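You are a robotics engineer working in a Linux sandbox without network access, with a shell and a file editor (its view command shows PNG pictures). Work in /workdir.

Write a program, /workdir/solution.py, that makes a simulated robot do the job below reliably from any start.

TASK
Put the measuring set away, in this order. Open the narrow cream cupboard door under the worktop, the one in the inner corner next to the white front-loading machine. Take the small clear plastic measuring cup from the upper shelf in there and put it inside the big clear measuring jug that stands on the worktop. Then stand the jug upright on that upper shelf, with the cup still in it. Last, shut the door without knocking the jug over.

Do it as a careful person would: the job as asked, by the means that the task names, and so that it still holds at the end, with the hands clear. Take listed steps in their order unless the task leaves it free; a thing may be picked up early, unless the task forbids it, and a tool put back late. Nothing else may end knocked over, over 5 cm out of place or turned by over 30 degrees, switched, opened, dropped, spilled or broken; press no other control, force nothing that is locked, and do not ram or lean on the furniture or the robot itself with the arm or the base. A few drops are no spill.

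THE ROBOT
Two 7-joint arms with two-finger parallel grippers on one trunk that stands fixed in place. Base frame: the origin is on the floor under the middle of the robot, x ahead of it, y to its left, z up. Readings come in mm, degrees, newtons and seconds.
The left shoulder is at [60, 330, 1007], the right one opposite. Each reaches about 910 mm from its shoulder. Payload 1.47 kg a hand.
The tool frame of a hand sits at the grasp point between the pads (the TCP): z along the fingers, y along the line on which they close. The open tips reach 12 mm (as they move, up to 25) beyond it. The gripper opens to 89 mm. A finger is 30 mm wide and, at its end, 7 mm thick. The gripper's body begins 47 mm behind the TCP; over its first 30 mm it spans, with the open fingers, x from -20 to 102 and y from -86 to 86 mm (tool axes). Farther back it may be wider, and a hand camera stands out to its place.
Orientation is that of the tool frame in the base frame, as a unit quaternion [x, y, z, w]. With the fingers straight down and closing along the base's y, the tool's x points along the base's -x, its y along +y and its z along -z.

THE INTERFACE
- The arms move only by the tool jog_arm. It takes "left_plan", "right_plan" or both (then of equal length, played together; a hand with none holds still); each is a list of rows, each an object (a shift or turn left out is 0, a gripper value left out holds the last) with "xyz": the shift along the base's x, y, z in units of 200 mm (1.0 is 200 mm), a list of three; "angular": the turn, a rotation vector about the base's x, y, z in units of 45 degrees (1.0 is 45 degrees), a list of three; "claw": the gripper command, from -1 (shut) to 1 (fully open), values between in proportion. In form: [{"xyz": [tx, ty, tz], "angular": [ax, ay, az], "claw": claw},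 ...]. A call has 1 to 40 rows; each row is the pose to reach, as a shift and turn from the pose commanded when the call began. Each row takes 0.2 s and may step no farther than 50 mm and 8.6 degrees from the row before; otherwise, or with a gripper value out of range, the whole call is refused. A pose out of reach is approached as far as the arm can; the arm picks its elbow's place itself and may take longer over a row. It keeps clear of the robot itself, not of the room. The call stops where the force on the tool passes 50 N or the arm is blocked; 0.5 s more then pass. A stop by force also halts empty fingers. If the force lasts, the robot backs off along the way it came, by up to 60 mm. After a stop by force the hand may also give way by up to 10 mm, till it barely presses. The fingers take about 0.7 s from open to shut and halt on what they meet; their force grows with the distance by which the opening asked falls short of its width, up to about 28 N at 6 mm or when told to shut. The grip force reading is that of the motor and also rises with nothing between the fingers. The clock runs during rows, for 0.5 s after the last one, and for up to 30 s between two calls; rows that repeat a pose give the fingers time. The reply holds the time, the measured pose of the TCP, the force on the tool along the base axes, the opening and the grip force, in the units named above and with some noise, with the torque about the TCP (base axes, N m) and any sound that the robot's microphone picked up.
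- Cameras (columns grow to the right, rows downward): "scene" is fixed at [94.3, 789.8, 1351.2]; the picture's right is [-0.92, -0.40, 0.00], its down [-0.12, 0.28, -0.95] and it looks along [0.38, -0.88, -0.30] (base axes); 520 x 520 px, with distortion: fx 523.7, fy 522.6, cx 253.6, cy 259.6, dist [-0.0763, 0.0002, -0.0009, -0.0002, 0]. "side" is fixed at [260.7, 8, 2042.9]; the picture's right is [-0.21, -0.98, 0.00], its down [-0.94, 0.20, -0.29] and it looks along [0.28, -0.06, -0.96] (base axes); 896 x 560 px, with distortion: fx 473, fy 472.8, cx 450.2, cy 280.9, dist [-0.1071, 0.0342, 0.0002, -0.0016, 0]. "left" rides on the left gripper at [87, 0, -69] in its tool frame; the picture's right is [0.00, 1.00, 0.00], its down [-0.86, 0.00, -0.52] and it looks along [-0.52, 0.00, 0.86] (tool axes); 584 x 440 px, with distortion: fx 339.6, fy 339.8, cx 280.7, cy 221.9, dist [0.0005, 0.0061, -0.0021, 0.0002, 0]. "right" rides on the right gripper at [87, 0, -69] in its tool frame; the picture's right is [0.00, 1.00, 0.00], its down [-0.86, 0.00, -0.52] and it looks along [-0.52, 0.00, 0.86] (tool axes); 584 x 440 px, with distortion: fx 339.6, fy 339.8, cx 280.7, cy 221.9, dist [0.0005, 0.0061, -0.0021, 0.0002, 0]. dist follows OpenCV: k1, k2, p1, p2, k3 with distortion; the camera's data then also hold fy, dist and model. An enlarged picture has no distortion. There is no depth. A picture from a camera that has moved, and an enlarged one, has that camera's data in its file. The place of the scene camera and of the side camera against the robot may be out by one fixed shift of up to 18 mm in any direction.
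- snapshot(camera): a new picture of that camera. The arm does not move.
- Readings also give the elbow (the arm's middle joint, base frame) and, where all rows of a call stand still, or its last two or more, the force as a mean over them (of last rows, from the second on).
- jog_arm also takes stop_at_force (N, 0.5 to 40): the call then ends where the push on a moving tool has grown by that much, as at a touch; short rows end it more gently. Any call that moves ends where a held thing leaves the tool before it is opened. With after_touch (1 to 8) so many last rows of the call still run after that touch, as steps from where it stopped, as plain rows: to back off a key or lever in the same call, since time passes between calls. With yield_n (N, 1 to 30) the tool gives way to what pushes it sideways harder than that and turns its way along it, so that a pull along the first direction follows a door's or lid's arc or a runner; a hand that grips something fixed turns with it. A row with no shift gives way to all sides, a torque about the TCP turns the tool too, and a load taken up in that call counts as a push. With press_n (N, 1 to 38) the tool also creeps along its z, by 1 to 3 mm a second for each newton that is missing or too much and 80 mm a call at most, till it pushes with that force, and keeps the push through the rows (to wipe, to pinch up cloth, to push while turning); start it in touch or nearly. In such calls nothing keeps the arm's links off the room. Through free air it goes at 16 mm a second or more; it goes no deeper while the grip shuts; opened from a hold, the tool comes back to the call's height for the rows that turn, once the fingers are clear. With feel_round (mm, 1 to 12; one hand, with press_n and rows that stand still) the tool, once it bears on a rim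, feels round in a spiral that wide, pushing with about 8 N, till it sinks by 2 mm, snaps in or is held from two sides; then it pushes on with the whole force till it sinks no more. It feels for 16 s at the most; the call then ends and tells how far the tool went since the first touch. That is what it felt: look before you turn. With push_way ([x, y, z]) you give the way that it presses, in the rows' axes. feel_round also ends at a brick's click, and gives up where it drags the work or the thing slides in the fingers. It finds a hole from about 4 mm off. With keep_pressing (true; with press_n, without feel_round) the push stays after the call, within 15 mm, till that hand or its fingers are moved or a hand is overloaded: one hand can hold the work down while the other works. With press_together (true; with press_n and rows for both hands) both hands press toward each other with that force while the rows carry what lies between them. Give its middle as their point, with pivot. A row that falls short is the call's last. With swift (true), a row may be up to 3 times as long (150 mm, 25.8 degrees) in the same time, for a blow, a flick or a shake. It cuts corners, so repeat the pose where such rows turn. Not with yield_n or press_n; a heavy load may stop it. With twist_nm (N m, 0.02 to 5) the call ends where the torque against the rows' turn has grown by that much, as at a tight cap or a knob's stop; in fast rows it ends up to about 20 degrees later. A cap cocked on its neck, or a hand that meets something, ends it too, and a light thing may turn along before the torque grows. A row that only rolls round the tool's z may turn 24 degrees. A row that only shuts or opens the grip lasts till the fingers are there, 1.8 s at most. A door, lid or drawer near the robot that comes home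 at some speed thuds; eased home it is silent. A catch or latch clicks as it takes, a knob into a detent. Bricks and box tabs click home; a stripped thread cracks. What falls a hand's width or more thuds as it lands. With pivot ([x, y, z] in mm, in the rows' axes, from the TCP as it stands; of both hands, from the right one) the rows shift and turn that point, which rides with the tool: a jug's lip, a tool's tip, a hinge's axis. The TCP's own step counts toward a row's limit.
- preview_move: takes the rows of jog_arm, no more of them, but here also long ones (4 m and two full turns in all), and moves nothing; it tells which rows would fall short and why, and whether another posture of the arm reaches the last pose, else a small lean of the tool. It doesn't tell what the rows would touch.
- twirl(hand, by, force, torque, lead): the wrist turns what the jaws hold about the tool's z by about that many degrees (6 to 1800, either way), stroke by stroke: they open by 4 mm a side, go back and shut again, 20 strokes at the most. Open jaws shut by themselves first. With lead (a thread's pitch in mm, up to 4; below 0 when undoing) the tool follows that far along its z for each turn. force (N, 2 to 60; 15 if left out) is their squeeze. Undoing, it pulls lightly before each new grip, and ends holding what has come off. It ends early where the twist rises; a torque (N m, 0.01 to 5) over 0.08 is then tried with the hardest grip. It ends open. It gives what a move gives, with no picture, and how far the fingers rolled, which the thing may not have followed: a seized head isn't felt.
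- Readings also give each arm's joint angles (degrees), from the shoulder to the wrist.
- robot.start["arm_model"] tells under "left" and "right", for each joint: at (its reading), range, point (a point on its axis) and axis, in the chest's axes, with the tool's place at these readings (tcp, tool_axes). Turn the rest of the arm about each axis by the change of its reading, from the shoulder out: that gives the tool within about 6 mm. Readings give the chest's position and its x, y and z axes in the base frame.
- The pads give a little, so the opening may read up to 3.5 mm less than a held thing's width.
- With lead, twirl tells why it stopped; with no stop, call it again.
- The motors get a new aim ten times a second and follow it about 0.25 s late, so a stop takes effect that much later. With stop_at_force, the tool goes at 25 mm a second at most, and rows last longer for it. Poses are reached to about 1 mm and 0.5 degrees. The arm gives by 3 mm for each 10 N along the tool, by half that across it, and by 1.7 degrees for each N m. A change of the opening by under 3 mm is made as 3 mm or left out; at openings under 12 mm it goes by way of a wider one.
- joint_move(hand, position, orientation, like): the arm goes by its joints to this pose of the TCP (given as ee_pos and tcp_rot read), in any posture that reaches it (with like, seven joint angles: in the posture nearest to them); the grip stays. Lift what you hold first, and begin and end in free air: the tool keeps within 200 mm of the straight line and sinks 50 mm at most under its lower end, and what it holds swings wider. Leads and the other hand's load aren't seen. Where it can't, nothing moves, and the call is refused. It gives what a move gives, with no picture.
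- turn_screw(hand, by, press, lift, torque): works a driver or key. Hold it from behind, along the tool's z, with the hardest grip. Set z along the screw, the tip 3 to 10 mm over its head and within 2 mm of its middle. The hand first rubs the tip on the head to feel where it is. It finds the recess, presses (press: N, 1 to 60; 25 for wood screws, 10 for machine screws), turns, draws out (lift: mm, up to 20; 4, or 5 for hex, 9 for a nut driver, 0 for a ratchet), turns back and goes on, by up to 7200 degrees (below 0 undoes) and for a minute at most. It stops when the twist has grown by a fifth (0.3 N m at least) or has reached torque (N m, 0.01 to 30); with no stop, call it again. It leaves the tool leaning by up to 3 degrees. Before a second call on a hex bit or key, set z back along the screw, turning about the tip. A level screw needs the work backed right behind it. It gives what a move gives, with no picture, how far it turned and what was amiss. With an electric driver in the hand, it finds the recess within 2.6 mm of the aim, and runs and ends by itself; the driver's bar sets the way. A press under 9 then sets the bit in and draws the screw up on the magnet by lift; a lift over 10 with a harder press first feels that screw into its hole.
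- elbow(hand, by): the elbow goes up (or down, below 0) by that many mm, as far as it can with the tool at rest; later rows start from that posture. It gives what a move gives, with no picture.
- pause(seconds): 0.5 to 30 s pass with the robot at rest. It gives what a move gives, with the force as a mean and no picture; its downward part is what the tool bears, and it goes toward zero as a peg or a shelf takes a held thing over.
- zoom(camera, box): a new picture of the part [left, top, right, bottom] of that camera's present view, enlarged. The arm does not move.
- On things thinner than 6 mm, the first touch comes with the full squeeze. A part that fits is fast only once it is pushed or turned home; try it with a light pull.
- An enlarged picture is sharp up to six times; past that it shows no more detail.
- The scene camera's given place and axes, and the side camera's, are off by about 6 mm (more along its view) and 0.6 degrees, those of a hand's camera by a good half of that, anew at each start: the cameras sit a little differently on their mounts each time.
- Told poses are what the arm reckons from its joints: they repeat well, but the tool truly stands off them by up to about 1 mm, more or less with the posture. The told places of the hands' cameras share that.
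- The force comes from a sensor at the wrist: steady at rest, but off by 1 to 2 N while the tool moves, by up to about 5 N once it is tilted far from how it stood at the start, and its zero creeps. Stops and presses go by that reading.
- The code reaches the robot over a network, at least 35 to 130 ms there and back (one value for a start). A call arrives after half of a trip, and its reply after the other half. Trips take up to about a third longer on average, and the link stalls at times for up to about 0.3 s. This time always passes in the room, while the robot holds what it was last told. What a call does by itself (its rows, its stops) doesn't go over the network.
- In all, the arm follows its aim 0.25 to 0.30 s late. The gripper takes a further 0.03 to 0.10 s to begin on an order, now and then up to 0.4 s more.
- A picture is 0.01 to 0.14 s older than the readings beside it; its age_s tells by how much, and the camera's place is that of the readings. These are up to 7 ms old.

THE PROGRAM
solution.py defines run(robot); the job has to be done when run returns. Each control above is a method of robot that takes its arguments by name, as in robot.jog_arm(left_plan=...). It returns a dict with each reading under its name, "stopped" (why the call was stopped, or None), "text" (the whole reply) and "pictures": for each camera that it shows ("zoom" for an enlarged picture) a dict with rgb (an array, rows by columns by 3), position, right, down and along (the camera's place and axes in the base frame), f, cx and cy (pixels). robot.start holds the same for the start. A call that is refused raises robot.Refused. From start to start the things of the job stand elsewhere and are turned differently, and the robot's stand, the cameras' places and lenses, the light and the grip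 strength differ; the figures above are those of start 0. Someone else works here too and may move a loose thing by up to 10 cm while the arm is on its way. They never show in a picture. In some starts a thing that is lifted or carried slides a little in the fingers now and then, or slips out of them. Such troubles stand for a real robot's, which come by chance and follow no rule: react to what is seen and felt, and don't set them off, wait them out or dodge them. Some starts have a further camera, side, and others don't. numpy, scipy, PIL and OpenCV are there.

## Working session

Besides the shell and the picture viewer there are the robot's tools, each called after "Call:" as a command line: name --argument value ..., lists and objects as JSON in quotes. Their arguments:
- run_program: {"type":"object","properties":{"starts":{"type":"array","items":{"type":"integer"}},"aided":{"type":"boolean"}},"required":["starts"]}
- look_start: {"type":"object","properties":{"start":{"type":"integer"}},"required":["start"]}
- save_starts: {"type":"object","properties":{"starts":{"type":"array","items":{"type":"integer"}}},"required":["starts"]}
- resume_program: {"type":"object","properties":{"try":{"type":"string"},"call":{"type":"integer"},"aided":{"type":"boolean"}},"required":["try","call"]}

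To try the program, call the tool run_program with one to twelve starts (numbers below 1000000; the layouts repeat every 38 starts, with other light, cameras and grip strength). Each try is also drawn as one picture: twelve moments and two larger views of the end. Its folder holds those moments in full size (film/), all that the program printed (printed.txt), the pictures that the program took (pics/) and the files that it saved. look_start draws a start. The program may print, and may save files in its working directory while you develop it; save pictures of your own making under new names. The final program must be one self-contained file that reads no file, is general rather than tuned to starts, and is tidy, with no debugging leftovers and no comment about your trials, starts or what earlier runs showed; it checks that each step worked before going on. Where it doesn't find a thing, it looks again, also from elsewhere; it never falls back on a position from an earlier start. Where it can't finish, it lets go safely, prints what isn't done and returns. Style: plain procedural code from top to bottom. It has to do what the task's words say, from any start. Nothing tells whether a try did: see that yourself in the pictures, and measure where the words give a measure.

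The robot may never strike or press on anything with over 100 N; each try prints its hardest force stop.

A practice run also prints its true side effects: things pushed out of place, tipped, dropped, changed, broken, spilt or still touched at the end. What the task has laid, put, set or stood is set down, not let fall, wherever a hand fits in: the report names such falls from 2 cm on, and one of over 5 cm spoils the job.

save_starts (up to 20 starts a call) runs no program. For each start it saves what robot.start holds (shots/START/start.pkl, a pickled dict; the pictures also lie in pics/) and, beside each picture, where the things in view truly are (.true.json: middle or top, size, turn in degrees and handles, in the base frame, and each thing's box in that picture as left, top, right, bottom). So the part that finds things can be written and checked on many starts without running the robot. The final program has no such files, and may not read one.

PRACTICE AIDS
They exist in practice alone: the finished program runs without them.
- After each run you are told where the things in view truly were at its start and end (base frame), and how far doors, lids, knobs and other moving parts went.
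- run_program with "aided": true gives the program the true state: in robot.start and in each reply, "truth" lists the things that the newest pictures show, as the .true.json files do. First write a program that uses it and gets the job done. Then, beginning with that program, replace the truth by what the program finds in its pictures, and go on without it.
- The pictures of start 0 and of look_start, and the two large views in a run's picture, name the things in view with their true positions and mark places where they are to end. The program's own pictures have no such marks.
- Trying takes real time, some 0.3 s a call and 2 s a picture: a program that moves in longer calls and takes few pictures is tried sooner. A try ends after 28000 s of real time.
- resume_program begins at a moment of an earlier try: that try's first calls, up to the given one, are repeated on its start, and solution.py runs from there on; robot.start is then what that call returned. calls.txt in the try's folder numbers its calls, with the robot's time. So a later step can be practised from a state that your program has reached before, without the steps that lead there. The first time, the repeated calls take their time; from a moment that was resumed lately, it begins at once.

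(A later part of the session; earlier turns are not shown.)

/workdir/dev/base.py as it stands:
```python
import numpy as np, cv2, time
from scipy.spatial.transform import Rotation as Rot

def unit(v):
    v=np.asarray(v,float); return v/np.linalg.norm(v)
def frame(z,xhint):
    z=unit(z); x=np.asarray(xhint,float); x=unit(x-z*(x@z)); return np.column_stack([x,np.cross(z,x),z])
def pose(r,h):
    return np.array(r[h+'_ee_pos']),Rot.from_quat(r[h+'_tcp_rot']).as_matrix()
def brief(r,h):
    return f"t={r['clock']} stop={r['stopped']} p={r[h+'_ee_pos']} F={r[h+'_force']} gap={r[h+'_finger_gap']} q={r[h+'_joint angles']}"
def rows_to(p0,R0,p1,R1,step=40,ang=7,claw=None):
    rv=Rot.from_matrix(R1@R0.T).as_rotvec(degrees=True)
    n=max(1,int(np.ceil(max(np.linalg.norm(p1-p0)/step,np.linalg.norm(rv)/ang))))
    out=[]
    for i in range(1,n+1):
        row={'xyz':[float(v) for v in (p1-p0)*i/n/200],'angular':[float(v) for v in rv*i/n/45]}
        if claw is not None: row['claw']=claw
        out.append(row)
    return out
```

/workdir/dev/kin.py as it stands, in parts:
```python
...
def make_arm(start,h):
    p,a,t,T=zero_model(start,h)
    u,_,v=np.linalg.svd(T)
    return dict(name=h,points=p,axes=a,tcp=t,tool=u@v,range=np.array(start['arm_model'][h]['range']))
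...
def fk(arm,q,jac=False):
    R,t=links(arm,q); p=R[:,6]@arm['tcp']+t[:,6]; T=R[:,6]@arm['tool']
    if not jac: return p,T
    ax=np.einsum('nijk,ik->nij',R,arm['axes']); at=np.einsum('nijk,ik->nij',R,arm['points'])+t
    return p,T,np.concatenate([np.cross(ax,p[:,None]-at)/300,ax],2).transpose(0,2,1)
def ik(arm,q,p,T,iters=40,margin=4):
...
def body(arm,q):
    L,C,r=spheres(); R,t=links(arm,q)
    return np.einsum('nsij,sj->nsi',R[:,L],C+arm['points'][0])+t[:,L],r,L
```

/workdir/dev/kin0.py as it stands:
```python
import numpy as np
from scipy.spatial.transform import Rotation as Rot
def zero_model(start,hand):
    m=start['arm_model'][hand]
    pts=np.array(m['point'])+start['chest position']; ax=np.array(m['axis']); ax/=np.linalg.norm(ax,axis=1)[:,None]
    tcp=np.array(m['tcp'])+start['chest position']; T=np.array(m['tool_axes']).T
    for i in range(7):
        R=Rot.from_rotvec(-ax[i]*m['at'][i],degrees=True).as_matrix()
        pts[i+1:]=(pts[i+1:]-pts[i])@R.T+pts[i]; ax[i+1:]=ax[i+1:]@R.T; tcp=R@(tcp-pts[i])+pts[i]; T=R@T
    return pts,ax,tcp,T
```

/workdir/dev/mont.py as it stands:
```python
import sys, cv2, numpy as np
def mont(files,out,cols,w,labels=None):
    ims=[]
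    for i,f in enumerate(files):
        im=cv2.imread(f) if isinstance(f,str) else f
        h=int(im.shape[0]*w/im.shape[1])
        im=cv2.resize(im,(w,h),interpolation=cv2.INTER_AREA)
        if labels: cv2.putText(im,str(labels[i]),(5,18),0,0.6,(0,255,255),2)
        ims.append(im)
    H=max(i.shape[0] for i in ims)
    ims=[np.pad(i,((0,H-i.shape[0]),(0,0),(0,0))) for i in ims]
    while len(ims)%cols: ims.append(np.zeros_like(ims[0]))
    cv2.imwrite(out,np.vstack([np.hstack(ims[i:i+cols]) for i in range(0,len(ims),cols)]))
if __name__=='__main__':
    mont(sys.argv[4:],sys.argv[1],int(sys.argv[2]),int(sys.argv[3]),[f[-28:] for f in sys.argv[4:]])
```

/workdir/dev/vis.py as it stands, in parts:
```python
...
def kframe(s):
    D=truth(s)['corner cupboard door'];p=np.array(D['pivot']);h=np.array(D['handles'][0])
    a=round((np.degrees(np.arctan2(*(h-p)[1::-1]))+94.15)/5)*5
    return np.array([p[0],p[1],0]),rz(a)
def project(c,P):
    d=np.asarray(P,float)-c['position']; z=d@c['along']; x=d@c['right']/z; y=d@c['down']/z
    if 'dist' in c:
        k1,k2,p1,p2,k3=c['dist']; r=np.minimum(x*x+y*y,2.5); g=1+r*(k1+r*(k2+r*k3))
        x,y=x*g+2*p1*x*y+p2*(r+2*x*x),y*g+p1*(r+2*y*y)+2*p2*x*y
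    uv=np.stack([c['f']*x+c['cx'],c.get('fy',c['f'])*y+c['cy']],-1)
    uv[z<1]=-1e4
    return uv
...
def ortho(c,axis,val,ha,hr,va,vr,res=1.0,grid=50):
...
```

```bash
cd /workdir/dev && cat > probe.py <<'E'
import sys; sys.path.insert(0,'/workdir/dev')
from base import *
import kin, pickle, vis
S={}
def init(robot,s):
    r=robot.start; st=pickle.load(open(f'/workdir/shots/{s%38}/start.pkl','rb'))
    S.update(robot=robot,r=r,arms={h:kin.make_arm(st,h) for h in ('left','right')},log=[],K=vis.kframe(s))
def jp(h,p,T,q=None):
    robot=S['robot']
    if q is None:
        a=S['arms'][h]; q0=np.array(S['r'][h+'_joint angles'])
        Q,ok=kin.ik(a,np.vstack([q0,np.random.default_rng(0).uniform(*a['range'].T,(200,7))]),np.array(p,float),T)
        if not ok.any(): print('no ik'); return
        Q=Q[ok]; q=Q[np.argmin(np.linalg.norm((Q-q0)*[2,2,2,2,1,1,.5],axis=1))]
    try:
        r=robot.joint_move(hand=h,position=[float(v) for v in p],orientation=list(Rot.from_matrix(T).as_quat()),like=[float(v) for v in q]); print(brief(r,h),np.round(q)); S['r']=r; return r
    except robot.Refused as e: print('refused',e,np.round(q))
def jq(h,q):
    p,T=kin.fk(S['arms'][h],np.array(q,float)); return jp(h,p[0],T[0],q)
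def jog(h,rows,**kw):
    r=S['robot'].jog_arm(**{h+'_plan':rows},**kw); S['r']=r; print(brief(r,h)); return r
def lin(h,p,T=None,step=40,claw=None,**kw):
    p0,T0=pose(S['r'],h); return jog(h,rows_to(p0,T0,np.array(p,float),T0 if T is None else T,step=step,claw=claw),**kw)
def shot(c,box=None):
    robot=S['robot']
    r=robot.snapshot(camera=c) if box is None else robot.zoom(camera=c,box=box)
    s=list(r['pictures'].values())[0]
    S['log'].append((S['r'],s,r.get('truth'))); pickle.dump(S['log'],open('log.pkl','wb')); return r
def camat(c,look,up):
    T=frame(look,up)@Rot.from_rotvec([0,np.radians(31.2),0]).as_matrix()
    return np.array(c)-T@[87,0,-69],T
def k2b(p,T):
    O,R=S['K']; return R@np.array(p,float)+O,R@T
E
cat > ../solution.py <<'E'
import sys; sys.path.insert(0,'/workdir/dev')
from probe import *
def run(robot):
    init(robot,2)
    jp('left',[560,200,1400],frame([1,0,0],[0,0,1]))
    p,T=camat([450,-200,1400],[0,1,0],[-1,0,0]); jp('right',p,T)
    B=[150,120,410,320]
    shot('right'); shot('right',B); shot('side')
    jog('left',[{'angular':[-i/6,0,0]} for i in range(1,13)])
    shot('right',B)
    jog('left',[{'claw':-1}]); shot('right',B)
    jog('left',[{'claw':0}]); shot('right',B)
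    p,T=camat([300,-150,1300],[0,1,0],[-1,0,0]); jp('right',p,T)
    jq('left',[0,10,0,90,0,60,0]); shot('right'); shot('side')
E
```

```text
(no output)
```

Call:
run_program --starts '[2]' --aided true

```text
start 2: the program ran to its end; ended at 24 s after 15 calls; force stops 0; side effects: none; picture: runs/005_start2/film.png
truly, at the start (base frame, mm): corner cupboard door middle [816.0, -190.0, 530.0], turned to 0.0 degrees (shut 0.0, open 72.0); measuring jug middle [626.0, -443.0, 1008.0], turned 145.0 degrees
truly, at the end (base frame, mm): corner cupboard door middle [816.0, -190.0, 530.0], turned to 0.0 degrees (shut 0.0, open 72.0); measuring jug middle [626.0, -443.0, 1008.0], turned 145.0 degrees; dryer water tank middle [701.0, 436.0, 774.0], turned -45.0 degrees; tumble dryer programme dial middle [709.0, 173.0, 778.0], turned to -0.0 degrees (shut 0.0, open 300.0); washing machine start button middle [448.0, 445.0, 762.0], slid to -0.0 (shut 0.0, open 2.0)
truly, parts that move: corner cupboard door turns from 0 (shut) to 72 (open) degrees: 0 at the start, 0 to 0 on the way, 0 at the end; tumble dryer programme dial turns from 0 (shut) to 300 (open) degrees: -0 at the start, -0 to -0 on the way, -0 at the end; washing machine start button slides from 0 (shut) to 2 (open) mm: -0 at the start, -0 to -0 on the way, -0 at the end
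t=6.6 stop=None p=[559.5, 200.4, 1400.1] F=[0.0, 0.1, 0.1] gap=88.7 q=[118.3, 35.4, -138.7, 93.9, -118.1, -27.4, 145.7] [ 44. -28. -20. 113. -91.  26.  81.]
refused it found no way there; nothing moved [ 145.  -66.  -62.   61.    8.   86. -145.]
t=9.1 stop=None p=[560.2, 199.3, 1399.7] F=[-0.4, -0.1, 0.5] gap=88.7 q=[97.1, 48.8, -139.6, 97.5, -89.8, -44.8, 175.1]
t=10.7 stop=None p=[560.1, 199.8, 1399.8] F=[-0.2, -0.1, 0.2] gap=0.0 q=[97.1, 48.9, -139.6, 97.5, -89.9, -44.7, 175.3]
t=12.1 stop=None p=[560.1, 199.8, 1399.8] F=[-0.1, -0.2, 0.2] gap=44.5 q=[97.1, 48.8, -139.6, 97.5, -89.9, -44.7, 175.3]
t=19.1 stop=None p=[339.2, -45.6, 1300.0] F=[1.4, 0.3, 2.8] gap=88.7 q=[-7.0, -11.5, 11.0, 112.0, 86.5, 117.3, 167.7] [ 107.  -57.  -59.  117.   39.   65. -171.]
t=23.4 stop=None p=[669.0, 330.1, 1097.6] F=[0.3, -0.1, 0.7] gap=44.5 q=[2.2, 10.0, -2.5, 90.0, 0.8, 60.0, -0.5] [ 0 10  0 90  0 60  0]
```

```bash
cd /workdir/dev && cat > ov.py <<'E'
from vis import *
import kin
def circ(im,c,C,r,col=(0,255,0)):
    for p,rad in zip(C,r):
        d=p-c['position'];D=np.linalg.norm(d)
        if D<rad*1.2 or d@c['along']<20: continue
        d/=D;a=np.cross(d,[0.1,0.2,1]);a/=np.linalg.norm(a);b=np.cross(d,a)
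        t=np.linspace(0,2*np.pi,30)[:,None]
        uv=project(c,p+rad*D/np.sqrt(D*D-rad*rad)*(np.cos(t)*a+np.sin(t)*b))
        if np.abs(uv).max()<3000: cv2.polylines(im,[uv.astype(np.int32)],True,col,1)
def box(im,c,lo,hi,col=(0,255,255),O=np.zeros(3),R=np.eye(3)):
    import itertools
    V=np.array(list(itertools.product(*zip(lo,hi))),float)
    for i in range(8):
        for j in range(i):
            if bin(i^j).count('1')==1: line(im,c,np.linspace(V[i],V[j],30)@R.T+O,col)
def line(im,c,P,col=(0,255,255)):
    uv=project(c,P); uv=uv[np.abs(uv).max(1)<2500]
    if len(uv)>1: cv2.polylines(im,[(uv*16).astype(np.int32)],False,col,1,cv2.LINE_AA,4)
def bgr(c): return np.ascontiguousarray(c['rgb'][:,:,::-1])
E
python3 - <<'E'
from ov import *
from mont import mont
st=pickle.load(open('../shots/2/start.pkl','rb'))
A={h:kin.make_arm(st,h) for h in ('left','right')}
for h,q1 in (('left',[44,-28,-20,113,-91,26,81]),('left',[118.3, 35.4, -138.7, 93.9, -118.1, -27.4, 145.7]),('left',[28.1, -16.7, -13.4, 113.9, -119.5, 17.7, 116.7]),('right',[107,-57,-59,117,39,65,-171]),('right',[-7.0, -11.5, 11.0, 112.0, 86.5, 117.3, 167.7])):
    Q=np.linspace(st[h+'_joint angles'],q1,21);p,_=kin.fk(A[h],Q)
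    d=p[-1]-p[0];t=np.clip((p-p[0])@d/(d@d),0,1)
    print(h,np.linalg.norm(p-p[0]-t[:,None]*d,axis=1).max(),min(p[0,2],p[-1,2])-p[:,2].min())
log=pickle.load(open('../runs/005_start2/log.pkl','rb'))
ims=[]
def draw(r,c):
    im=bgr(c)
    for h in A:
        C,rad,L=kin.body(A[h],np.array(r[h+'_joint angles'])); circ(im,c,C[0],rad)
    box(im,c,[-100,-480,700],[150,480,740])
    return im
for r,c,_ in log[-2:]: ims.append(draw(r,c))
for s in (9,26):
    r=pickle.load(open(f'../shots/{s}/start.pkl','rb')); ims.append(draw(r,r['pictures']['side']))
mont(ims,'m1.png',2,896)
E
```

```text
left 38.883227290233336 0.0
left 151.11240299925035 17.642022394712967
left 92.07542451606201 0.9377795994323606
right 28.04825413789556 10.046998855858874
right 119.30263428869279 33.45898985696908
```

View /workdir/dev/m1.png

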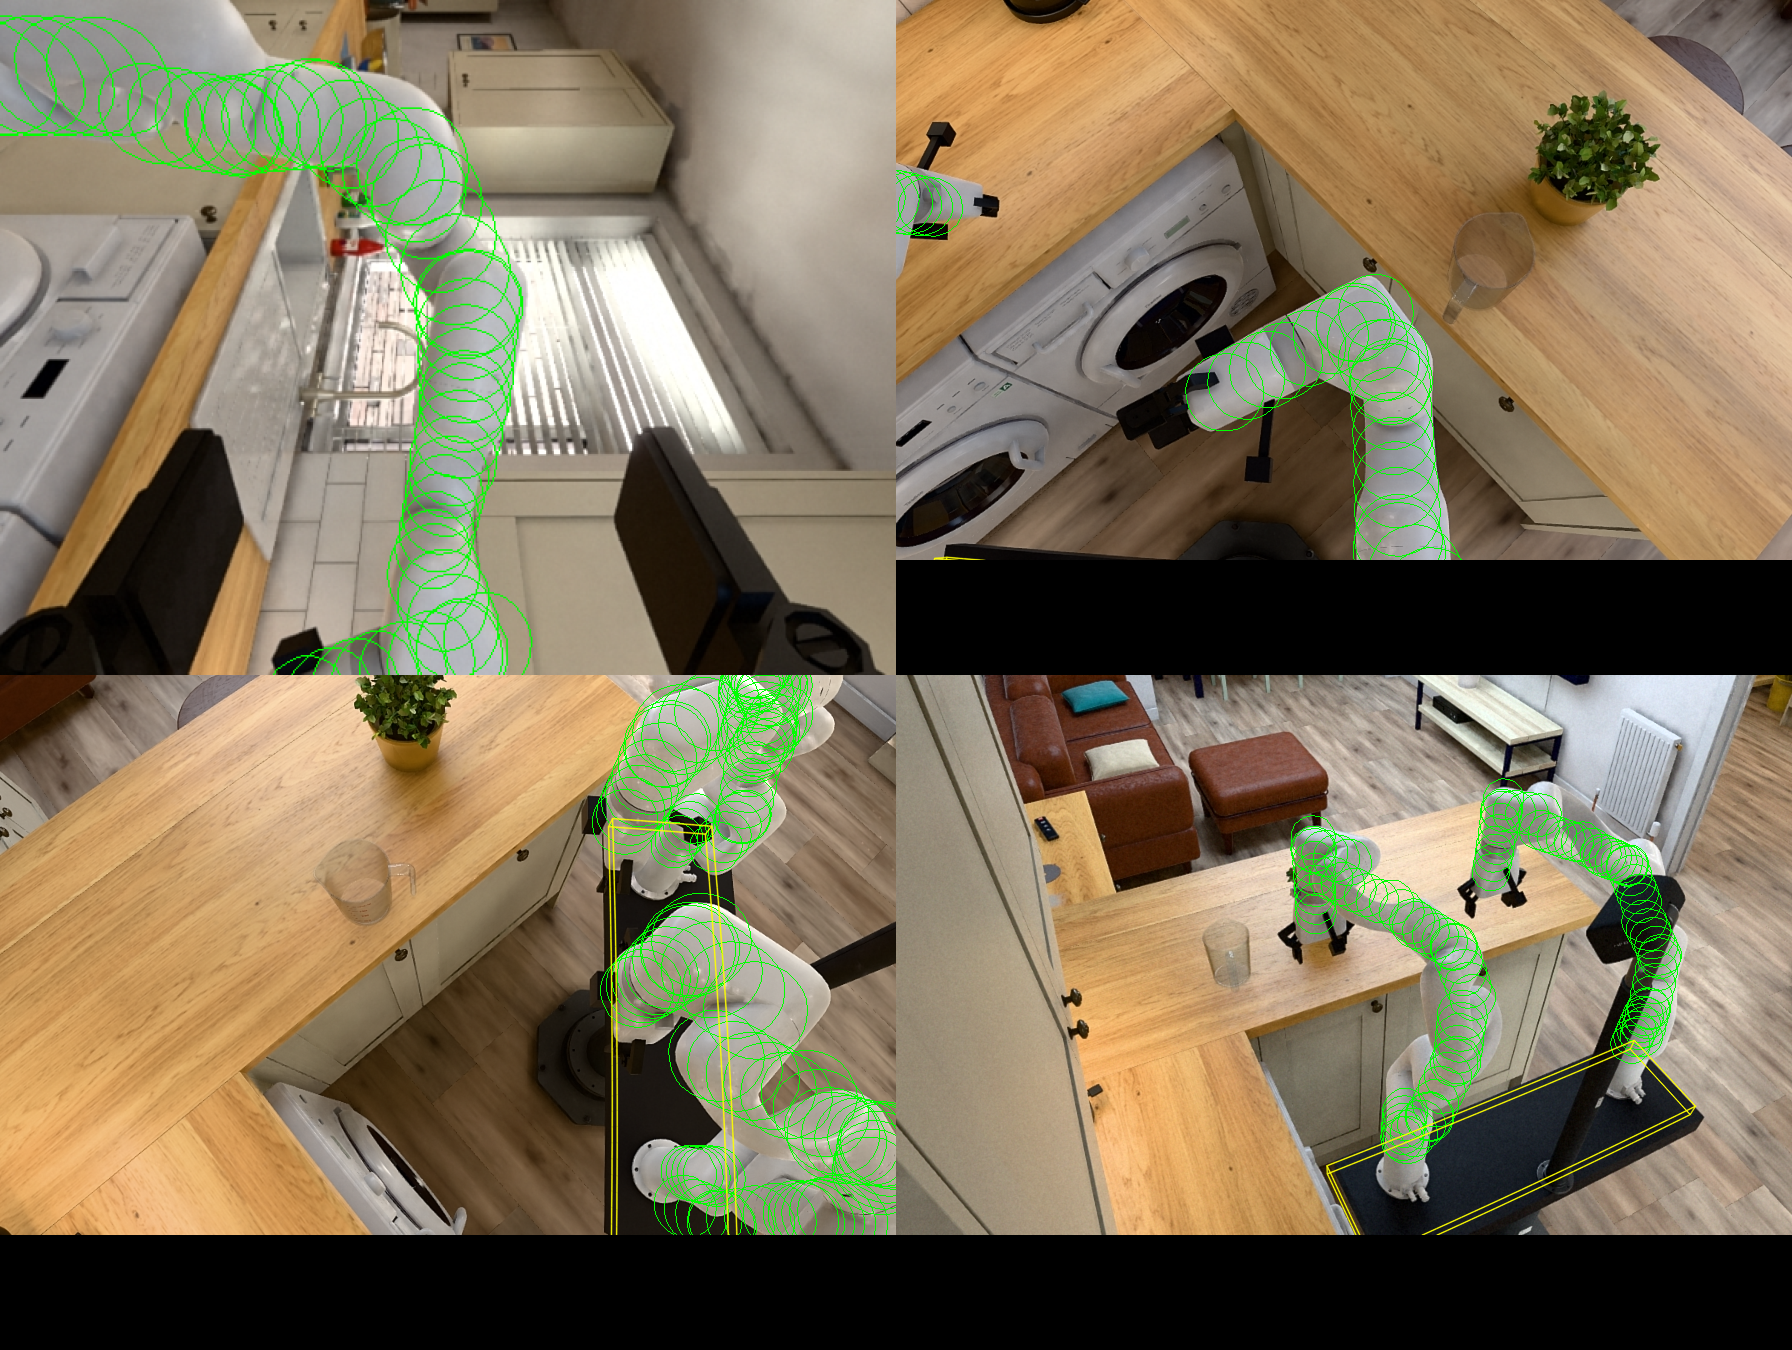

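```bash
cd /workdir && python3 dev/mont.py dev/m1.png 5 360 shots/{17,18,22,13,3}/pics/000_scene.png
```

```text
(no output)
```

View /workdir/dev/m1.png

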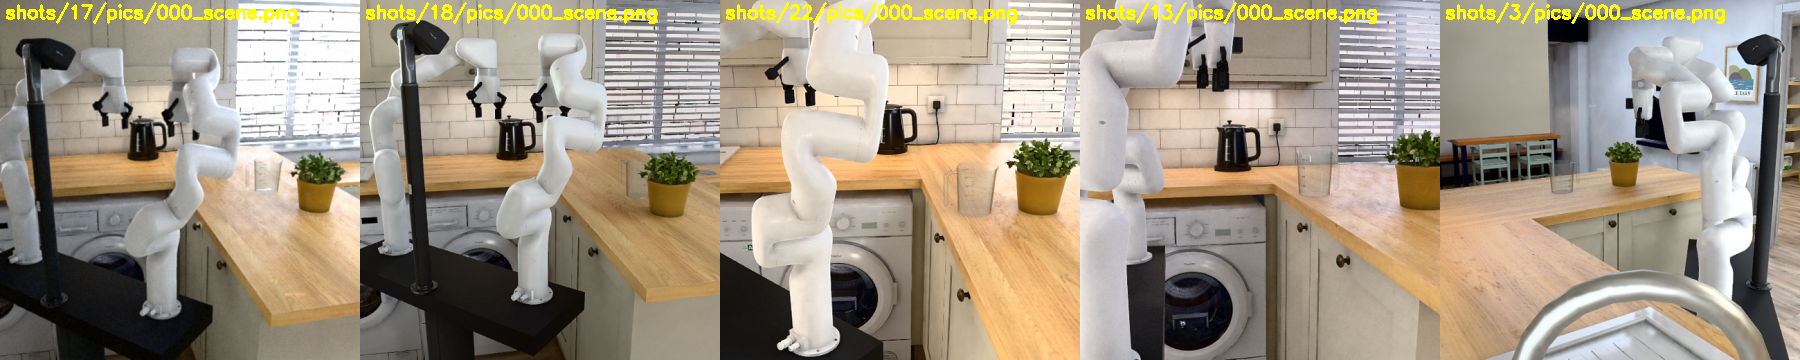

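```bash
cd /workdir && cat > solution.py <<'E'
import sys; sys.path.insert(0,'/workdir/dev')
from probe import *
import probe, io, contextlib
def run(robot):
    init(robot,18); a=S['arms']['right']; rng=np.random.default_rng(1); out=[]
    cur=lambda: np.array(S['r']['right_joint angles'])
    def good(q0,q1):
        Q=np.linspace(q0,q1,8); C,r,L=kin.body(a,Q); p,T=kin.fk(a,Q)
        return (q1>a['range'][:,0]+15).all() and (q1<a['range'][:,1]-15).all() and p[:,2].min()>1255 and p[-1,2]>1300 and C[:,L>=3,2].min()>1200 and C[-1,:,1].max()<-200 and C[:,L>3,0].min()>100 and q1[3]<130 and q1[5]<125 and p[:,2].min()>min(p[0,2],p[-1,2])-30
    def pick(s):
        for i in range(5000):
            q=cur()+rng.uniform(-s,s,7)
            if good(cur(),q): return q
        return cur()
    with contextlib.redirect_stdout(io.StringIO()) as f:
        for i in range(24):
            q0=cur(); q=pick(35); t=S['r']['clock']; r=jq('right',q); out.append(('jm',q0,q,cur(),S['r']['clock']-t,r is not None))
        for i in range(24):
            q0=cur(); q=pick(45); t=S['r']['clock']
            p,T=kin.fk(a,np.linspace(q0,q,25))
            rows=[{'xyz':list((p[k]-p[0])/200),'angular':list(Rot.from_matrix(T[k]@T[0].T).as_rotvec(degrees=True)/45)} for k in range(1,25)]
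            r=jog('right',rows); out.append(('jog',q0,q,cur(),S['r']['clock']-t,r['stopped']))
        for by in (20,-20,-40,40,5):
            q0=cur(); t=S['r']['clock']; e0=S['r']['right_elbow']; S['r']=r=robot.elbow(hand='right',by=by); out.append(('elbow',q0,np.array(e0+r['right_elbow']+[by]),cur(),r['clock']-t,r['text'][:60]))
    pickle.dump(out,open('out.pkl','wb'))
    for q in ([35,15,0,50,0,-30,0],[-55,15,0,50,0,-30,0],[-55,15,0,75,90,0,-90],[-55,15,0,75,90,0,0]):
        jq('right',q); shot('scene')
        p=np.array(S['r']['right_ee_pos']); z=pose(S['r'],'right')[1][:,2]
        u,v=vis.project(robot.start['pictures']['scene'],(p-130*z)[None])[0]
        if q[4]:
            shot('scene',[int(u-65),max(0,int(v-65)),min(520,int(u+65)),int(v+65)])
E
```

```text
(no output)
```

Call:
run_program --starts '[18]' --aided true

```text
start 18: the program ran to its end; ended at 305 s after 63 calls; force stops 0; side effects: none; picture: runs/006_start18/film.png
truly, at the start (base frame, mm): corner cupboard door middle [604.0, -120.0, 530.0], turned to 0.0 degrees (shut 0.0, open 72.0); measuring jug middle [669.0, -425.0, 1008.0], turned 81.0 degrees
truly, at the end (base frame, mm): corner cupboard door middle [604.0, -120.0, 530.0], turned to 0.0 degrees (shut 0.0, open 72.0); measuring jug middle [669.0, -425.0, 1008.0], turned 81.0 degrees
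truly, parts that move: corner cupboard door turns from 0 (shut) to 72 (open) degrees: 0 at the start, 0 to 0 on the way, 0 at the end
t=295.9 stop=None p=[456.5, -52.3, 1736.7] F=[-0.4, 0.4, -0.5] gap=88.8 q=[37.4, 15.0, -3.9, 50.1, 0.3, -30.0, 1.3] [ 35  15   0  50   0 -30   0]
t=298.6 stop=None p=[336.3, -726.1, 1737.6] F=[-0.4, -0.1, -0.3] gap=88.8 q=[-55.0, 15.0, -0.3, 49.9, -0.3, -30.0, 0.6] [-55  15   0  50   0 -30   0]
t=301.4 stop=None p=[408.8, -960.5, 1353.4] F=[-0.6, -1.0, -0.6] gap=88.8 q=[-55.0, 15.3, 0.1, 74.5, 91.5, -0.2, -91.4] [-55  15   0  75  90   0 -90]
t=304.3 stop=None p=[408.3, -960.3, 1353.7] F=[-0.4, -0.6, -0.9] gap=88.8 q=[-54.1, 15.1, -1.1, 75.0, 89.7, 0.1, 0.6] [-55  15   0  75  90   0   0]
```

```bash
cd /workdir/dev && python3 - <<'E'
from ov import *
from mont import mont
np.set_printoptions(precision=1,suppress=True,linewidth=200)
st=pickle.load(open('../shots/18/start.pkl','rb'))
A={h:kin.make_arm(st,h) for h in ('left','right')};a=A['right']
for k,q0,q,q1,t,x in pickle.load(open('../runs/006_start18/out.pkl','rb')):
    if k=='jm': print(k,q.round().astype(int),np.abs(q1-q).max().round(1),round(t,1),x)
    elif k=='jog':
        p,T=kin.fk(a,np.linspace(q0,q,50));s=q0
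        for i in range(50): s=kin.ik(a,s,p[i],T[i],margin=0)[0][0]
        print(k,q.round().astype(int),'vs line',np.abs(q1-q).max().round(1),'vs minnorm',(q1-s).round().astype(int),round(t,1),x)
    else: print(k,q0,q,q1,x[:10])
log=pickle.load(open('../runs/006_start18/log.pkl','rb'))
ims=[]
def draw(r,c):
    im=bgr(c)
    for h in A:
        C,rad,L=kin.body(A[h],np.array(r[h+'_joint angles'])); circ(im,c,C[0],rad)
    return im
for r,c,_ in log: ims.append(draw(r,c))
mont(ims,'m1.png',3,520)
E
```

```text
jm [  64  -35  -52   69  -12  113 -117] 0.7 2.2 True
jm [  59  -21  -76   61  -45   83 -137] 1.0 2.4 True
jm [  29   11  -58   50  -70   75 -148] 1.4 1.5 True
jm [  32   15  -57   45  -65  108 -152] 0.3 1.7 True
jm [  55  -16  -65   49  -57   90 -158] 2.7 1.6 True
jm [  61  -15  -98   73  -85  112 -137] 0.7 1.5 True
jm [  90   -3 -121   69  -89  121 -145] 6.8 1.5 True
jm [  83  -11 -106   52 -118  120 -135] 0.8 1.4 True
jm [  75   22 -112   37  -97  118 -152] 1.6 2.4 True
jm [  79   28 -140   53  -91  112 -122] 3.7 2.3 True
jm [  70   28 -143   79 -113  105 -120] 26.0 0.0 False
jm [  99   15 -131   43 -108   88 -152] 7.1 1.6 True
jm [ 122   -2 -115   41  -81   76 -149] 8.0 1.4 True
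jm [ 142  -18  -73   34  -83   53 -126] 4.0 1.5 True
jm [ 128   -4  -94   25  -87   33 -158] 10.4 1.5 True
jm [ 130  -14 -111   27  -73   63 -124] 10.7 1.6 True
jm [ 118  -34 -127   22  -60   46  -99] 24.8 1.5 True
jm [ 116  -38 -102   22  -84   51  -98] 1.2 4.3 True
jm [ 117  -38 -102   20  -84   51  -98] 0.2 4.4 True
jm [ 117  -38 -102   20  -84   51  -98] 0.1 4.2 True
jm [ 117  -38 -102   20  -84   51  -98] 0.1 4.3 True
jm [ 117  -38 -102   21  -84   51  -98] 0.2 4.1 True
jm [ 117  -38 -102   21  -84   50  -98] 0.2 4.2 True
jm [ 117  -38 -102   21  -84   50  -98] 0.2 4.1 True
jog [ 117  -38 -102   21  -84   50  -97] vs line 0.1 vs minnorm [0 0 0 0 0 0 0] 8.9 None
jog [ 117  -38 -102   21  -84   50  -98] vs line 0.0 vs minnorm [0 0 0 0 0 0 0] 8.8 None
jog [ 117  -38 -102   21  -84   50  -98] vs line 0.0 vs minnorm [0 0 0 0 0 0 0] 9.1 None
jog [ 117  -38 -102   21  -84   50  -98] vs line 0.0 vs minnorm [0 0 0 0 0 0 0] 9.0 None
jog [ 117  -38 -102   21  -84   50  -98] vs line 0.0 vs minnorm [0 0 0 0 0 0 0] 9.5 None
jog [ 117  -38 -102   21  -84   50  -98] vs line 0.0 vs minnorm [0 0 0 0 0 0 0] 9.9 None
jog [ 117  -38 -102   21  -84   50  -98] vs line 0.0 vs minnorm [0 0 0 0 0 0 0] 9.4 None
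jog [ 117  -38 -102   21  -84   50  -98] vs line 0.0 vs minnorm [0 0 0 0 0 0 0] 9.7 None
jog [ 117  -38 -102   21  -84   50  -98] vs line 0.0 vs minnorm [0 0 0 0 0 0 0] 9.7 None
jog [ 117  -38 -102   21  -84   50  -98] vs line 0.0 vs minnorm [0 0 0 0 0 0 0] 9.6 None
jog [ 117  -38 -102   21  -84   50  -98] vs line 0.0 vs minnorm [0 0 0 0 0 0 0] 9.4 None
jog [ 117  -38 -102   21  -84   50  -98] vs line 0.0 vs minnorm [0 0 0 0 0 0 0] 9.5 None
jog [ 117  -38 -102   21  -84   50  -98] vs line 0.0 vs minnorm [0 0 0 0 0 0 0] 9.6 None
jog [ 117  -38 -102   21  -84   50  -98] vs line 0.0 vs minnorm [0 0 0 0 0 0 0] 9.5 None
jog [ 117  -38 -102   21  -84   50  -98] vs line 0.0 vs minnorm [0 0 0 0 0 0 0] 9.5 None
jog [ 117  -38 -102   21  -84   50  -98] vs line 0.0 vs minnorm [0 0 0 0 0 0 0] 9.5 None
jog [ 117  -38 -102   21  -84   50  -98] vs line 0.0 vs minnorm [0 0 0 0 0 0 0] 9.5 None
jog [ 117  -38 -102   21  -84   50  -98] vs line 0.0 vs minnorm [0 0 0 0 0 0 0] 9.4 None
jog [ 117  -38 -102   21  -84   50  -98] vs line 0.0 vs minnorm [0 0 0 0 0 0 0] 9.5 None
jog [ 117  -38 -102   21  -84   50  -98] vs line 0.0 vs minnorm [0 0 0 0 0 0 0] 9.4 None
jog [ 117  -38 -102   21  -84   50  -98] vs line 0.0 vs minnorm [0 0 0 0 0 0 0] 9.3 None
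jog [ 117  -38 -102   21  -84   50  -98] vs line 0.0 vs minnorm [0 0 0 0 0 0 0] 9.4 None
jog [ 117  -38 -102   21  -84   50  -98] vs line 0.0 vs minnorm [0 0 0 0 0 0 0] 9.5 None
jog [ 117  -38 -102   21  -84   50  -98] vs line 0.0 vs minnorm [0 0 0 0 0 0 0] 9.4 None
elbow [ 116.8  -38.3 -102.4   20.9  -84.3   50.2  -97.5] [ 191.9 -476.8 1230.3  196.9 -474.1 1229.    20. ] [ 118.4  -38.8 -101.7   19.1  -85.7   50.7  -98.3] clock: 285
elbow [ 118.4  -38.8 -101.7   19.1  -85.7   50.7  -98.3] [ 196.9 -474.1 1229.   199.9 -473.2 1226.9  -20. ] [ 119.6  -38.8 -104.7   18.   -83.2   50.2  -99. ] clock: 287
elbow [ 119.6  -38.8 -104.7   18.   -83.2   50.2  -99. ] [ 199.9 -473.2 1226.9  202.  -473.  1226.1  -40. ] [ 120.4  -38.5 -107.9   17.3  -80.4   49.8  -99.4] clock: 289
elbow [ 120.4  -38.5 -107.9   17.3  -80.4   49.8  -99.4] [ 202.  -473.  1226.1  196.1 -475.1 1228.1   40. ] [ 118.4  -38.  -106.8   19.5  -80.6   49.7  -98.3] clock: 291
elbow [ 118.4  -38.  -106.8   19.5  -80.6   49.7  -98.3] [ 196.1 -475.1 1228.1  196.1 -475.1 1228.1    5. ] [ 118.4  -38.  -106.8   19.5  -80.6   49.7  -98.3] clock: 292
```

View /workdir/dev/m1.png

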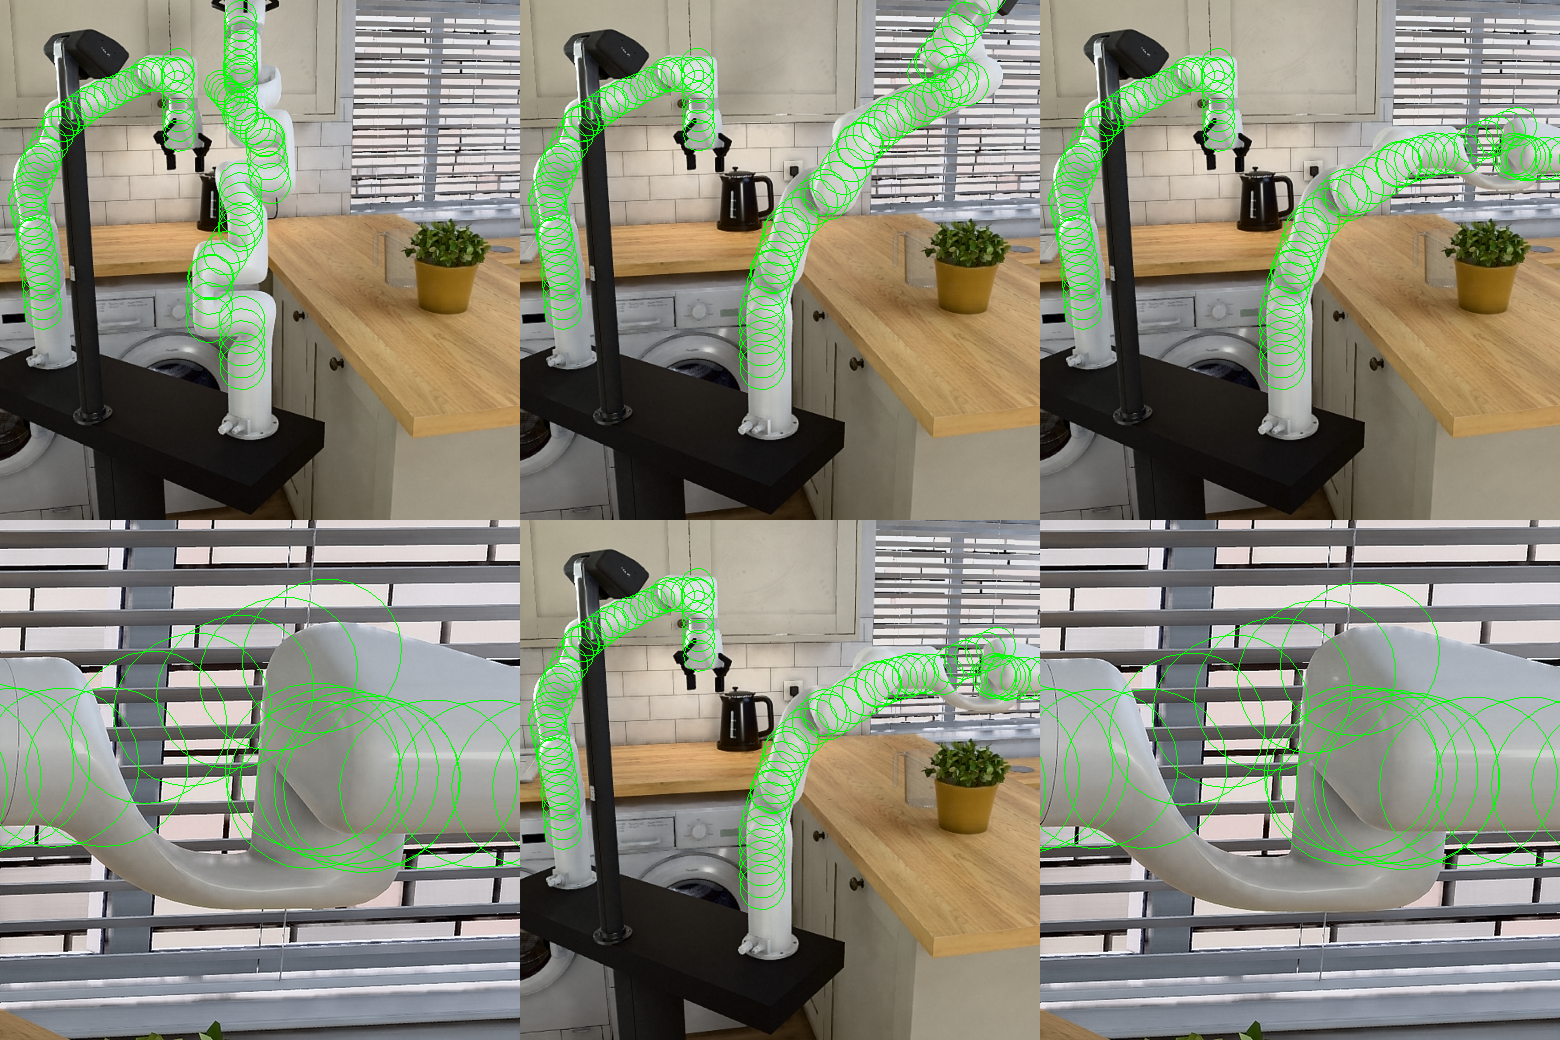

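```bash
cd /workdir && cat > solution.py <<'E'
import sys; sys.path.insert(0,'/workdir/dev')
from probe import *
import probe, io, contextlib
def run(robot):
    init(robot,2); a=S['arms']['right']; rng=np.random.default_rng(1); out=[]
    cur=lambda: np.array(S['r']['right_joint angles'])
    lin('left',[600,250,1300])
    jq('left',[0,5,0,90,0,5,0])
    lin('right',[600,-400,1300])
    p,T=camat([600,-350,1300],[0,1,0],[0,0,1]); jp('right',p,T)
    B=[130,115,430,340]
    shot('right',B)
    jq('left',[0,5,0,90,-90,0,0]); shot('right',B)
    jog('left',[{'claw':-1}]); shot('right',B)
    jog('left',[{'claw':0}]); shot('right',B)
    lin('left',[500,600,1400])
    def good(q0,q1):
        Q=np.linspace(q0,q1,8); C,r,L=kin.body(a,Q); p,T=kin.fk(a,Q)
        return (q1>a['range'][:,0]+15).all() and (q1<a['range'][:,1]-15).all() and p[2:,2].min()>1225 and p[-1,2]>1280 and C[3:,L>=3,2].min()>1200 and C[-1,:,1].max()<-50 and C[-1,L>3,0].min()>200 and 30<q1[3]<130 and -60<q1[5]<125
    with contextlib.redirect_stdout(io.StringIO()) as f:
        for i in range(30):
            q0=cur(); t=S['r']['clock']
            for k in range(5000):
                q=cur()+rng.uniform(-50,50,7)
                if good(q0,q): break
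            else: break
            p,T=kin.fk(a,np.linspace(q0,q,25))
            rows=[{'xyz':list((p[k]-p[0])/200),'angular':list(Rot.from_matrix(T[k]@T[0].T).as_rotvec(degrees=True)/45)} for k in range(1,25)]
            r=jog('right',rows); out.append(('jog',q0,q,cur(),S['r']['clock']-t,r['stopped']))
    pickle.dump(out,open('out.pkl','wb'))
E
```

```text
(no output)
```

Call:
run_program --starts '[2]' --aided true

```text
start 2: the program ran to its end; ended at 182 s after 42 calls; force stops 0; side effects: none; picture: runs/007_start2/film.png
truly, at the start (base frame, mm): corner cupboard door middle [816.0, -190.0, 530.0], turned to 0.0 degrees (shut 0.0, open 72.0); measuring jug middle [626.0, -443.0, 1008.0], turned 145.0 degrees
truly, at the end (base frame, mm): corner cupboard door middle [816.0, -190.0, 530.0], turned to 0.0 degrees (shut 0.0, open 72.0); measuring jug middle [626.0, -443.0, 1008.0], turned 145.0 degrees
truly, parts that move: corner cupboard door turns from 0 (shut) to 72 (open) degrees: 0 at the start, 0 to 0 on the way, 0 at the end
t=1.9 stop=None p=[474.2, 141.1, 1286.8] F=[-0.1, -0.3, 0.0] gap=88.7 q=[26.1, 26.2, -5.2, 21.9, 3.2, 131.9, -156.4]
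refused it found no way there; nothing moved [ 0  5  0 90  0  5  0]
t=4.7 stop=None p=[510.7, -355.3, 1289.8] F=[-0.1, 0.2, -0.1] gap=88.7 q=[159.4, -28.8, -122.4, 23.3, -34.8, 134.3, -172.6]
refused it found no way there; nothing moved [ 134.  -25. -143.   98.  100.  107. -113.]
t=8.9 stop=None p=[731.3, 253.8, 1320.9] F=[0.1, -0.1, 0.2] gap=88.7 q=[2.7, 4.9, -2.9, 90.0, -90.0, -0.2, 0.0] [  0   5   0  90 -90   0   0]
t=10.5 stop=None p=[731.3, 253.6, 1320.4] F=[-0.1, -0.1, 0.3] gap=0.0 q=[2.7, 4.9, -2.9, 90.0, -89.8, -0.2, -0.1]
t=11.9 stop=None p=[731.3, 253.6, 1320.4] F=[0.0, -0.1, 0.3] gap=44.5 q=[2.7, 4.9, -2.9, 90.0, -89.8, -0.2, -0.1]
t=15.7 stop=None p=[500.2, 599.4, 1399.9] F=[-0.1, 0.0, 0.3] gap=44.5 q=[51.4, -60.4, -51.8, 110.1, -46.2, 24.5, -90.5]
```

```bash
cd /workdir/dev && python3 - <<'E'
from ov import *
from mont import mont
np.set_printoptions(precision=1,suppress=True,linewidth=200)
st=pickle.load(open('../shots/2/start.pkl','rb'))
A={h:kin.make_arm(st,h) for h in ('left','right')};a=A['right']
for k,q0,q,q1,t,x in pickle.load(open('../runs/007_start2/out.pkl','rb')):
        p,T=kin.fk(a,np.linspace(q0,q,50));s=q0
        for i in range(50): s=kin.ik(a,s,p[i],T[i],margin=0)[0][0]
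        print(q1.round().astype(int),np.abs(q1-q).max().round(),(q1-s).round().astype(int),round(t,1),x)
log=pickle.load(open('../runs/007_start2/log.pkl','rb'))
from base import pose
ims=[]
for i,(r,c,_) in enumerate(log):
    p,T=pose(r,'left'); c=tok(c,p,T)
    ims.append(ortho(c,1 if i==0 else 0,0,2,(-400,50),0 if i==0 else 1,(150,-150),res=0.5,grid=10))
    print(c['position'])
mont(ims,'m1.png',2,900)
E
```

```text
[ 111  -13  -84   59   -1  104 -122] 4.0 [-64  29  92  62 -25 -35  -2] 5.6 None
[ 148  -36  -83   59   28   63 -111] 17.0 [0 0 0 0 0 0 0] 5.5 None
[ 142    1 -117   75   -6   36  -77] 10.0 [-4  0  4  0  1  0 -1] 5.5 None
[ 139  -13 -122   55    1   56  -68] 24.0 [ 1  1 -2  1  1 -1 -1] 5.4 None
[ 112  -13 -112   72   35   80  -91] 23.0 [ 1  0 -1 -1  0  1  0] 5.5 None
[ 130  -10 -108   54  -17   97  -63] 62.0 [-1  0  0  1  0  0  0] 5.6 None
[ 118   12 -121   67   21   95  -44] 58.0 [ 0  0 -1  0  0  0  0] 5.5 None
[ 143  -34 -112   59   33  107  -33] 29.0 [ 0 -1  2 -1 -2  0  1] 5.5 None
[138 -36 -93  62  55 103 -52] 25.0 [0 0 0 0 0 0 0] 5.4 None
[ 92 -38 -91  91  96  68 -14] 1.0 [ 0  0 -1  0  1  1  0] 5.5 None
[ 68  -6 -72  55  78  56 -39] 31.0 [ 0  0 -1  0  1  0  0] 5.7 None
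[ 85 -16 -63  86  89  88   2] 48.0 [ 0  1 -1  0  0  1  0] 5.6 None
[ 94   4 -82  90 132  90  -5] 5.0 [-1 -1  2  0 -1 -1  0] 5.6 None
[ 76 -28 -56  83 117  62   6] 16.0 [-1  0  0  0  1  0  0] 5.6 None
[ 85 -38 -82 105 126  79 -30] 15.0 [ 0 -1  1  0 -1 -1 -1] 5.5 None
[ 94 -17 -86  73 100  92 -40] 10.0 [1 0 0 0 0 0 0] 5.6 None
[ 78  10 -80  57  57  87 -37] 23.0 [-1 -4  7  1 -7 -3  1] 5.7 None
[106 -23 -81  56  92 110 -33] 10.0 [ 62 -32 -12  -4 -60 -24 -13] 5.6 None
[ 89  -9 -50  57  75  88 -40] 23.0 [-1  0  1  0  1  0  0] 5.4 None
[126 -26 -82  52  79 120 -10] 35.0 [0 0 0 0 0 0 0] 5.5 None
[119 -31 -86  82 103  80   0] 7.0 [ 0  0  0  0 -1  0  0] 5.4 None
[133 -16 -85  43 129  24  18] 37.0 [ 1 -1  1 -1 -2 -1  0] 5.7 None
[ 148  -23 -124   65   87    3   -3] 4.0 [ 1  0 -1  0  0  0  0] 5.4 None
[ 128   16 -147   84  122  -45  -26] 3.0 [-3  0  2  0  1  1 -1] 5.6 None
[  78   50 -114   84  133    9   31] 34.0 [-1  2 -1  1 -2  1  4] 5.5 None
[ 66  25 -80  46 123 -36  45] 6.0 [ 2 -1 -1  2 -3  1  2] 5.5 None
[ 78  30 -85  42 110 -48  29] 3.0 [-2 -1  4 -2 -2 -2 -1] 5.4 None
[  61   58 -126   76  122    1   51] 11.0 [-19  26 -21  -7  61  28 -25] 5.5 None
[  14   50 -109   71  117  -23   64] 8.0 [ 1 -1  2  1 -6 -1  4] 5.6 None
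[ -26   56 -104   43  132   -2   74] 14.0 [ 0 -1  1 -1  1 -1 -3] 5.4 None
[  51.8 -496.9  -73.7]
[ 609.2  -14.7 -310.8]
[ 608.7  -14.2 -311.4]
[ 608.7  -14.2 -311.4]
```

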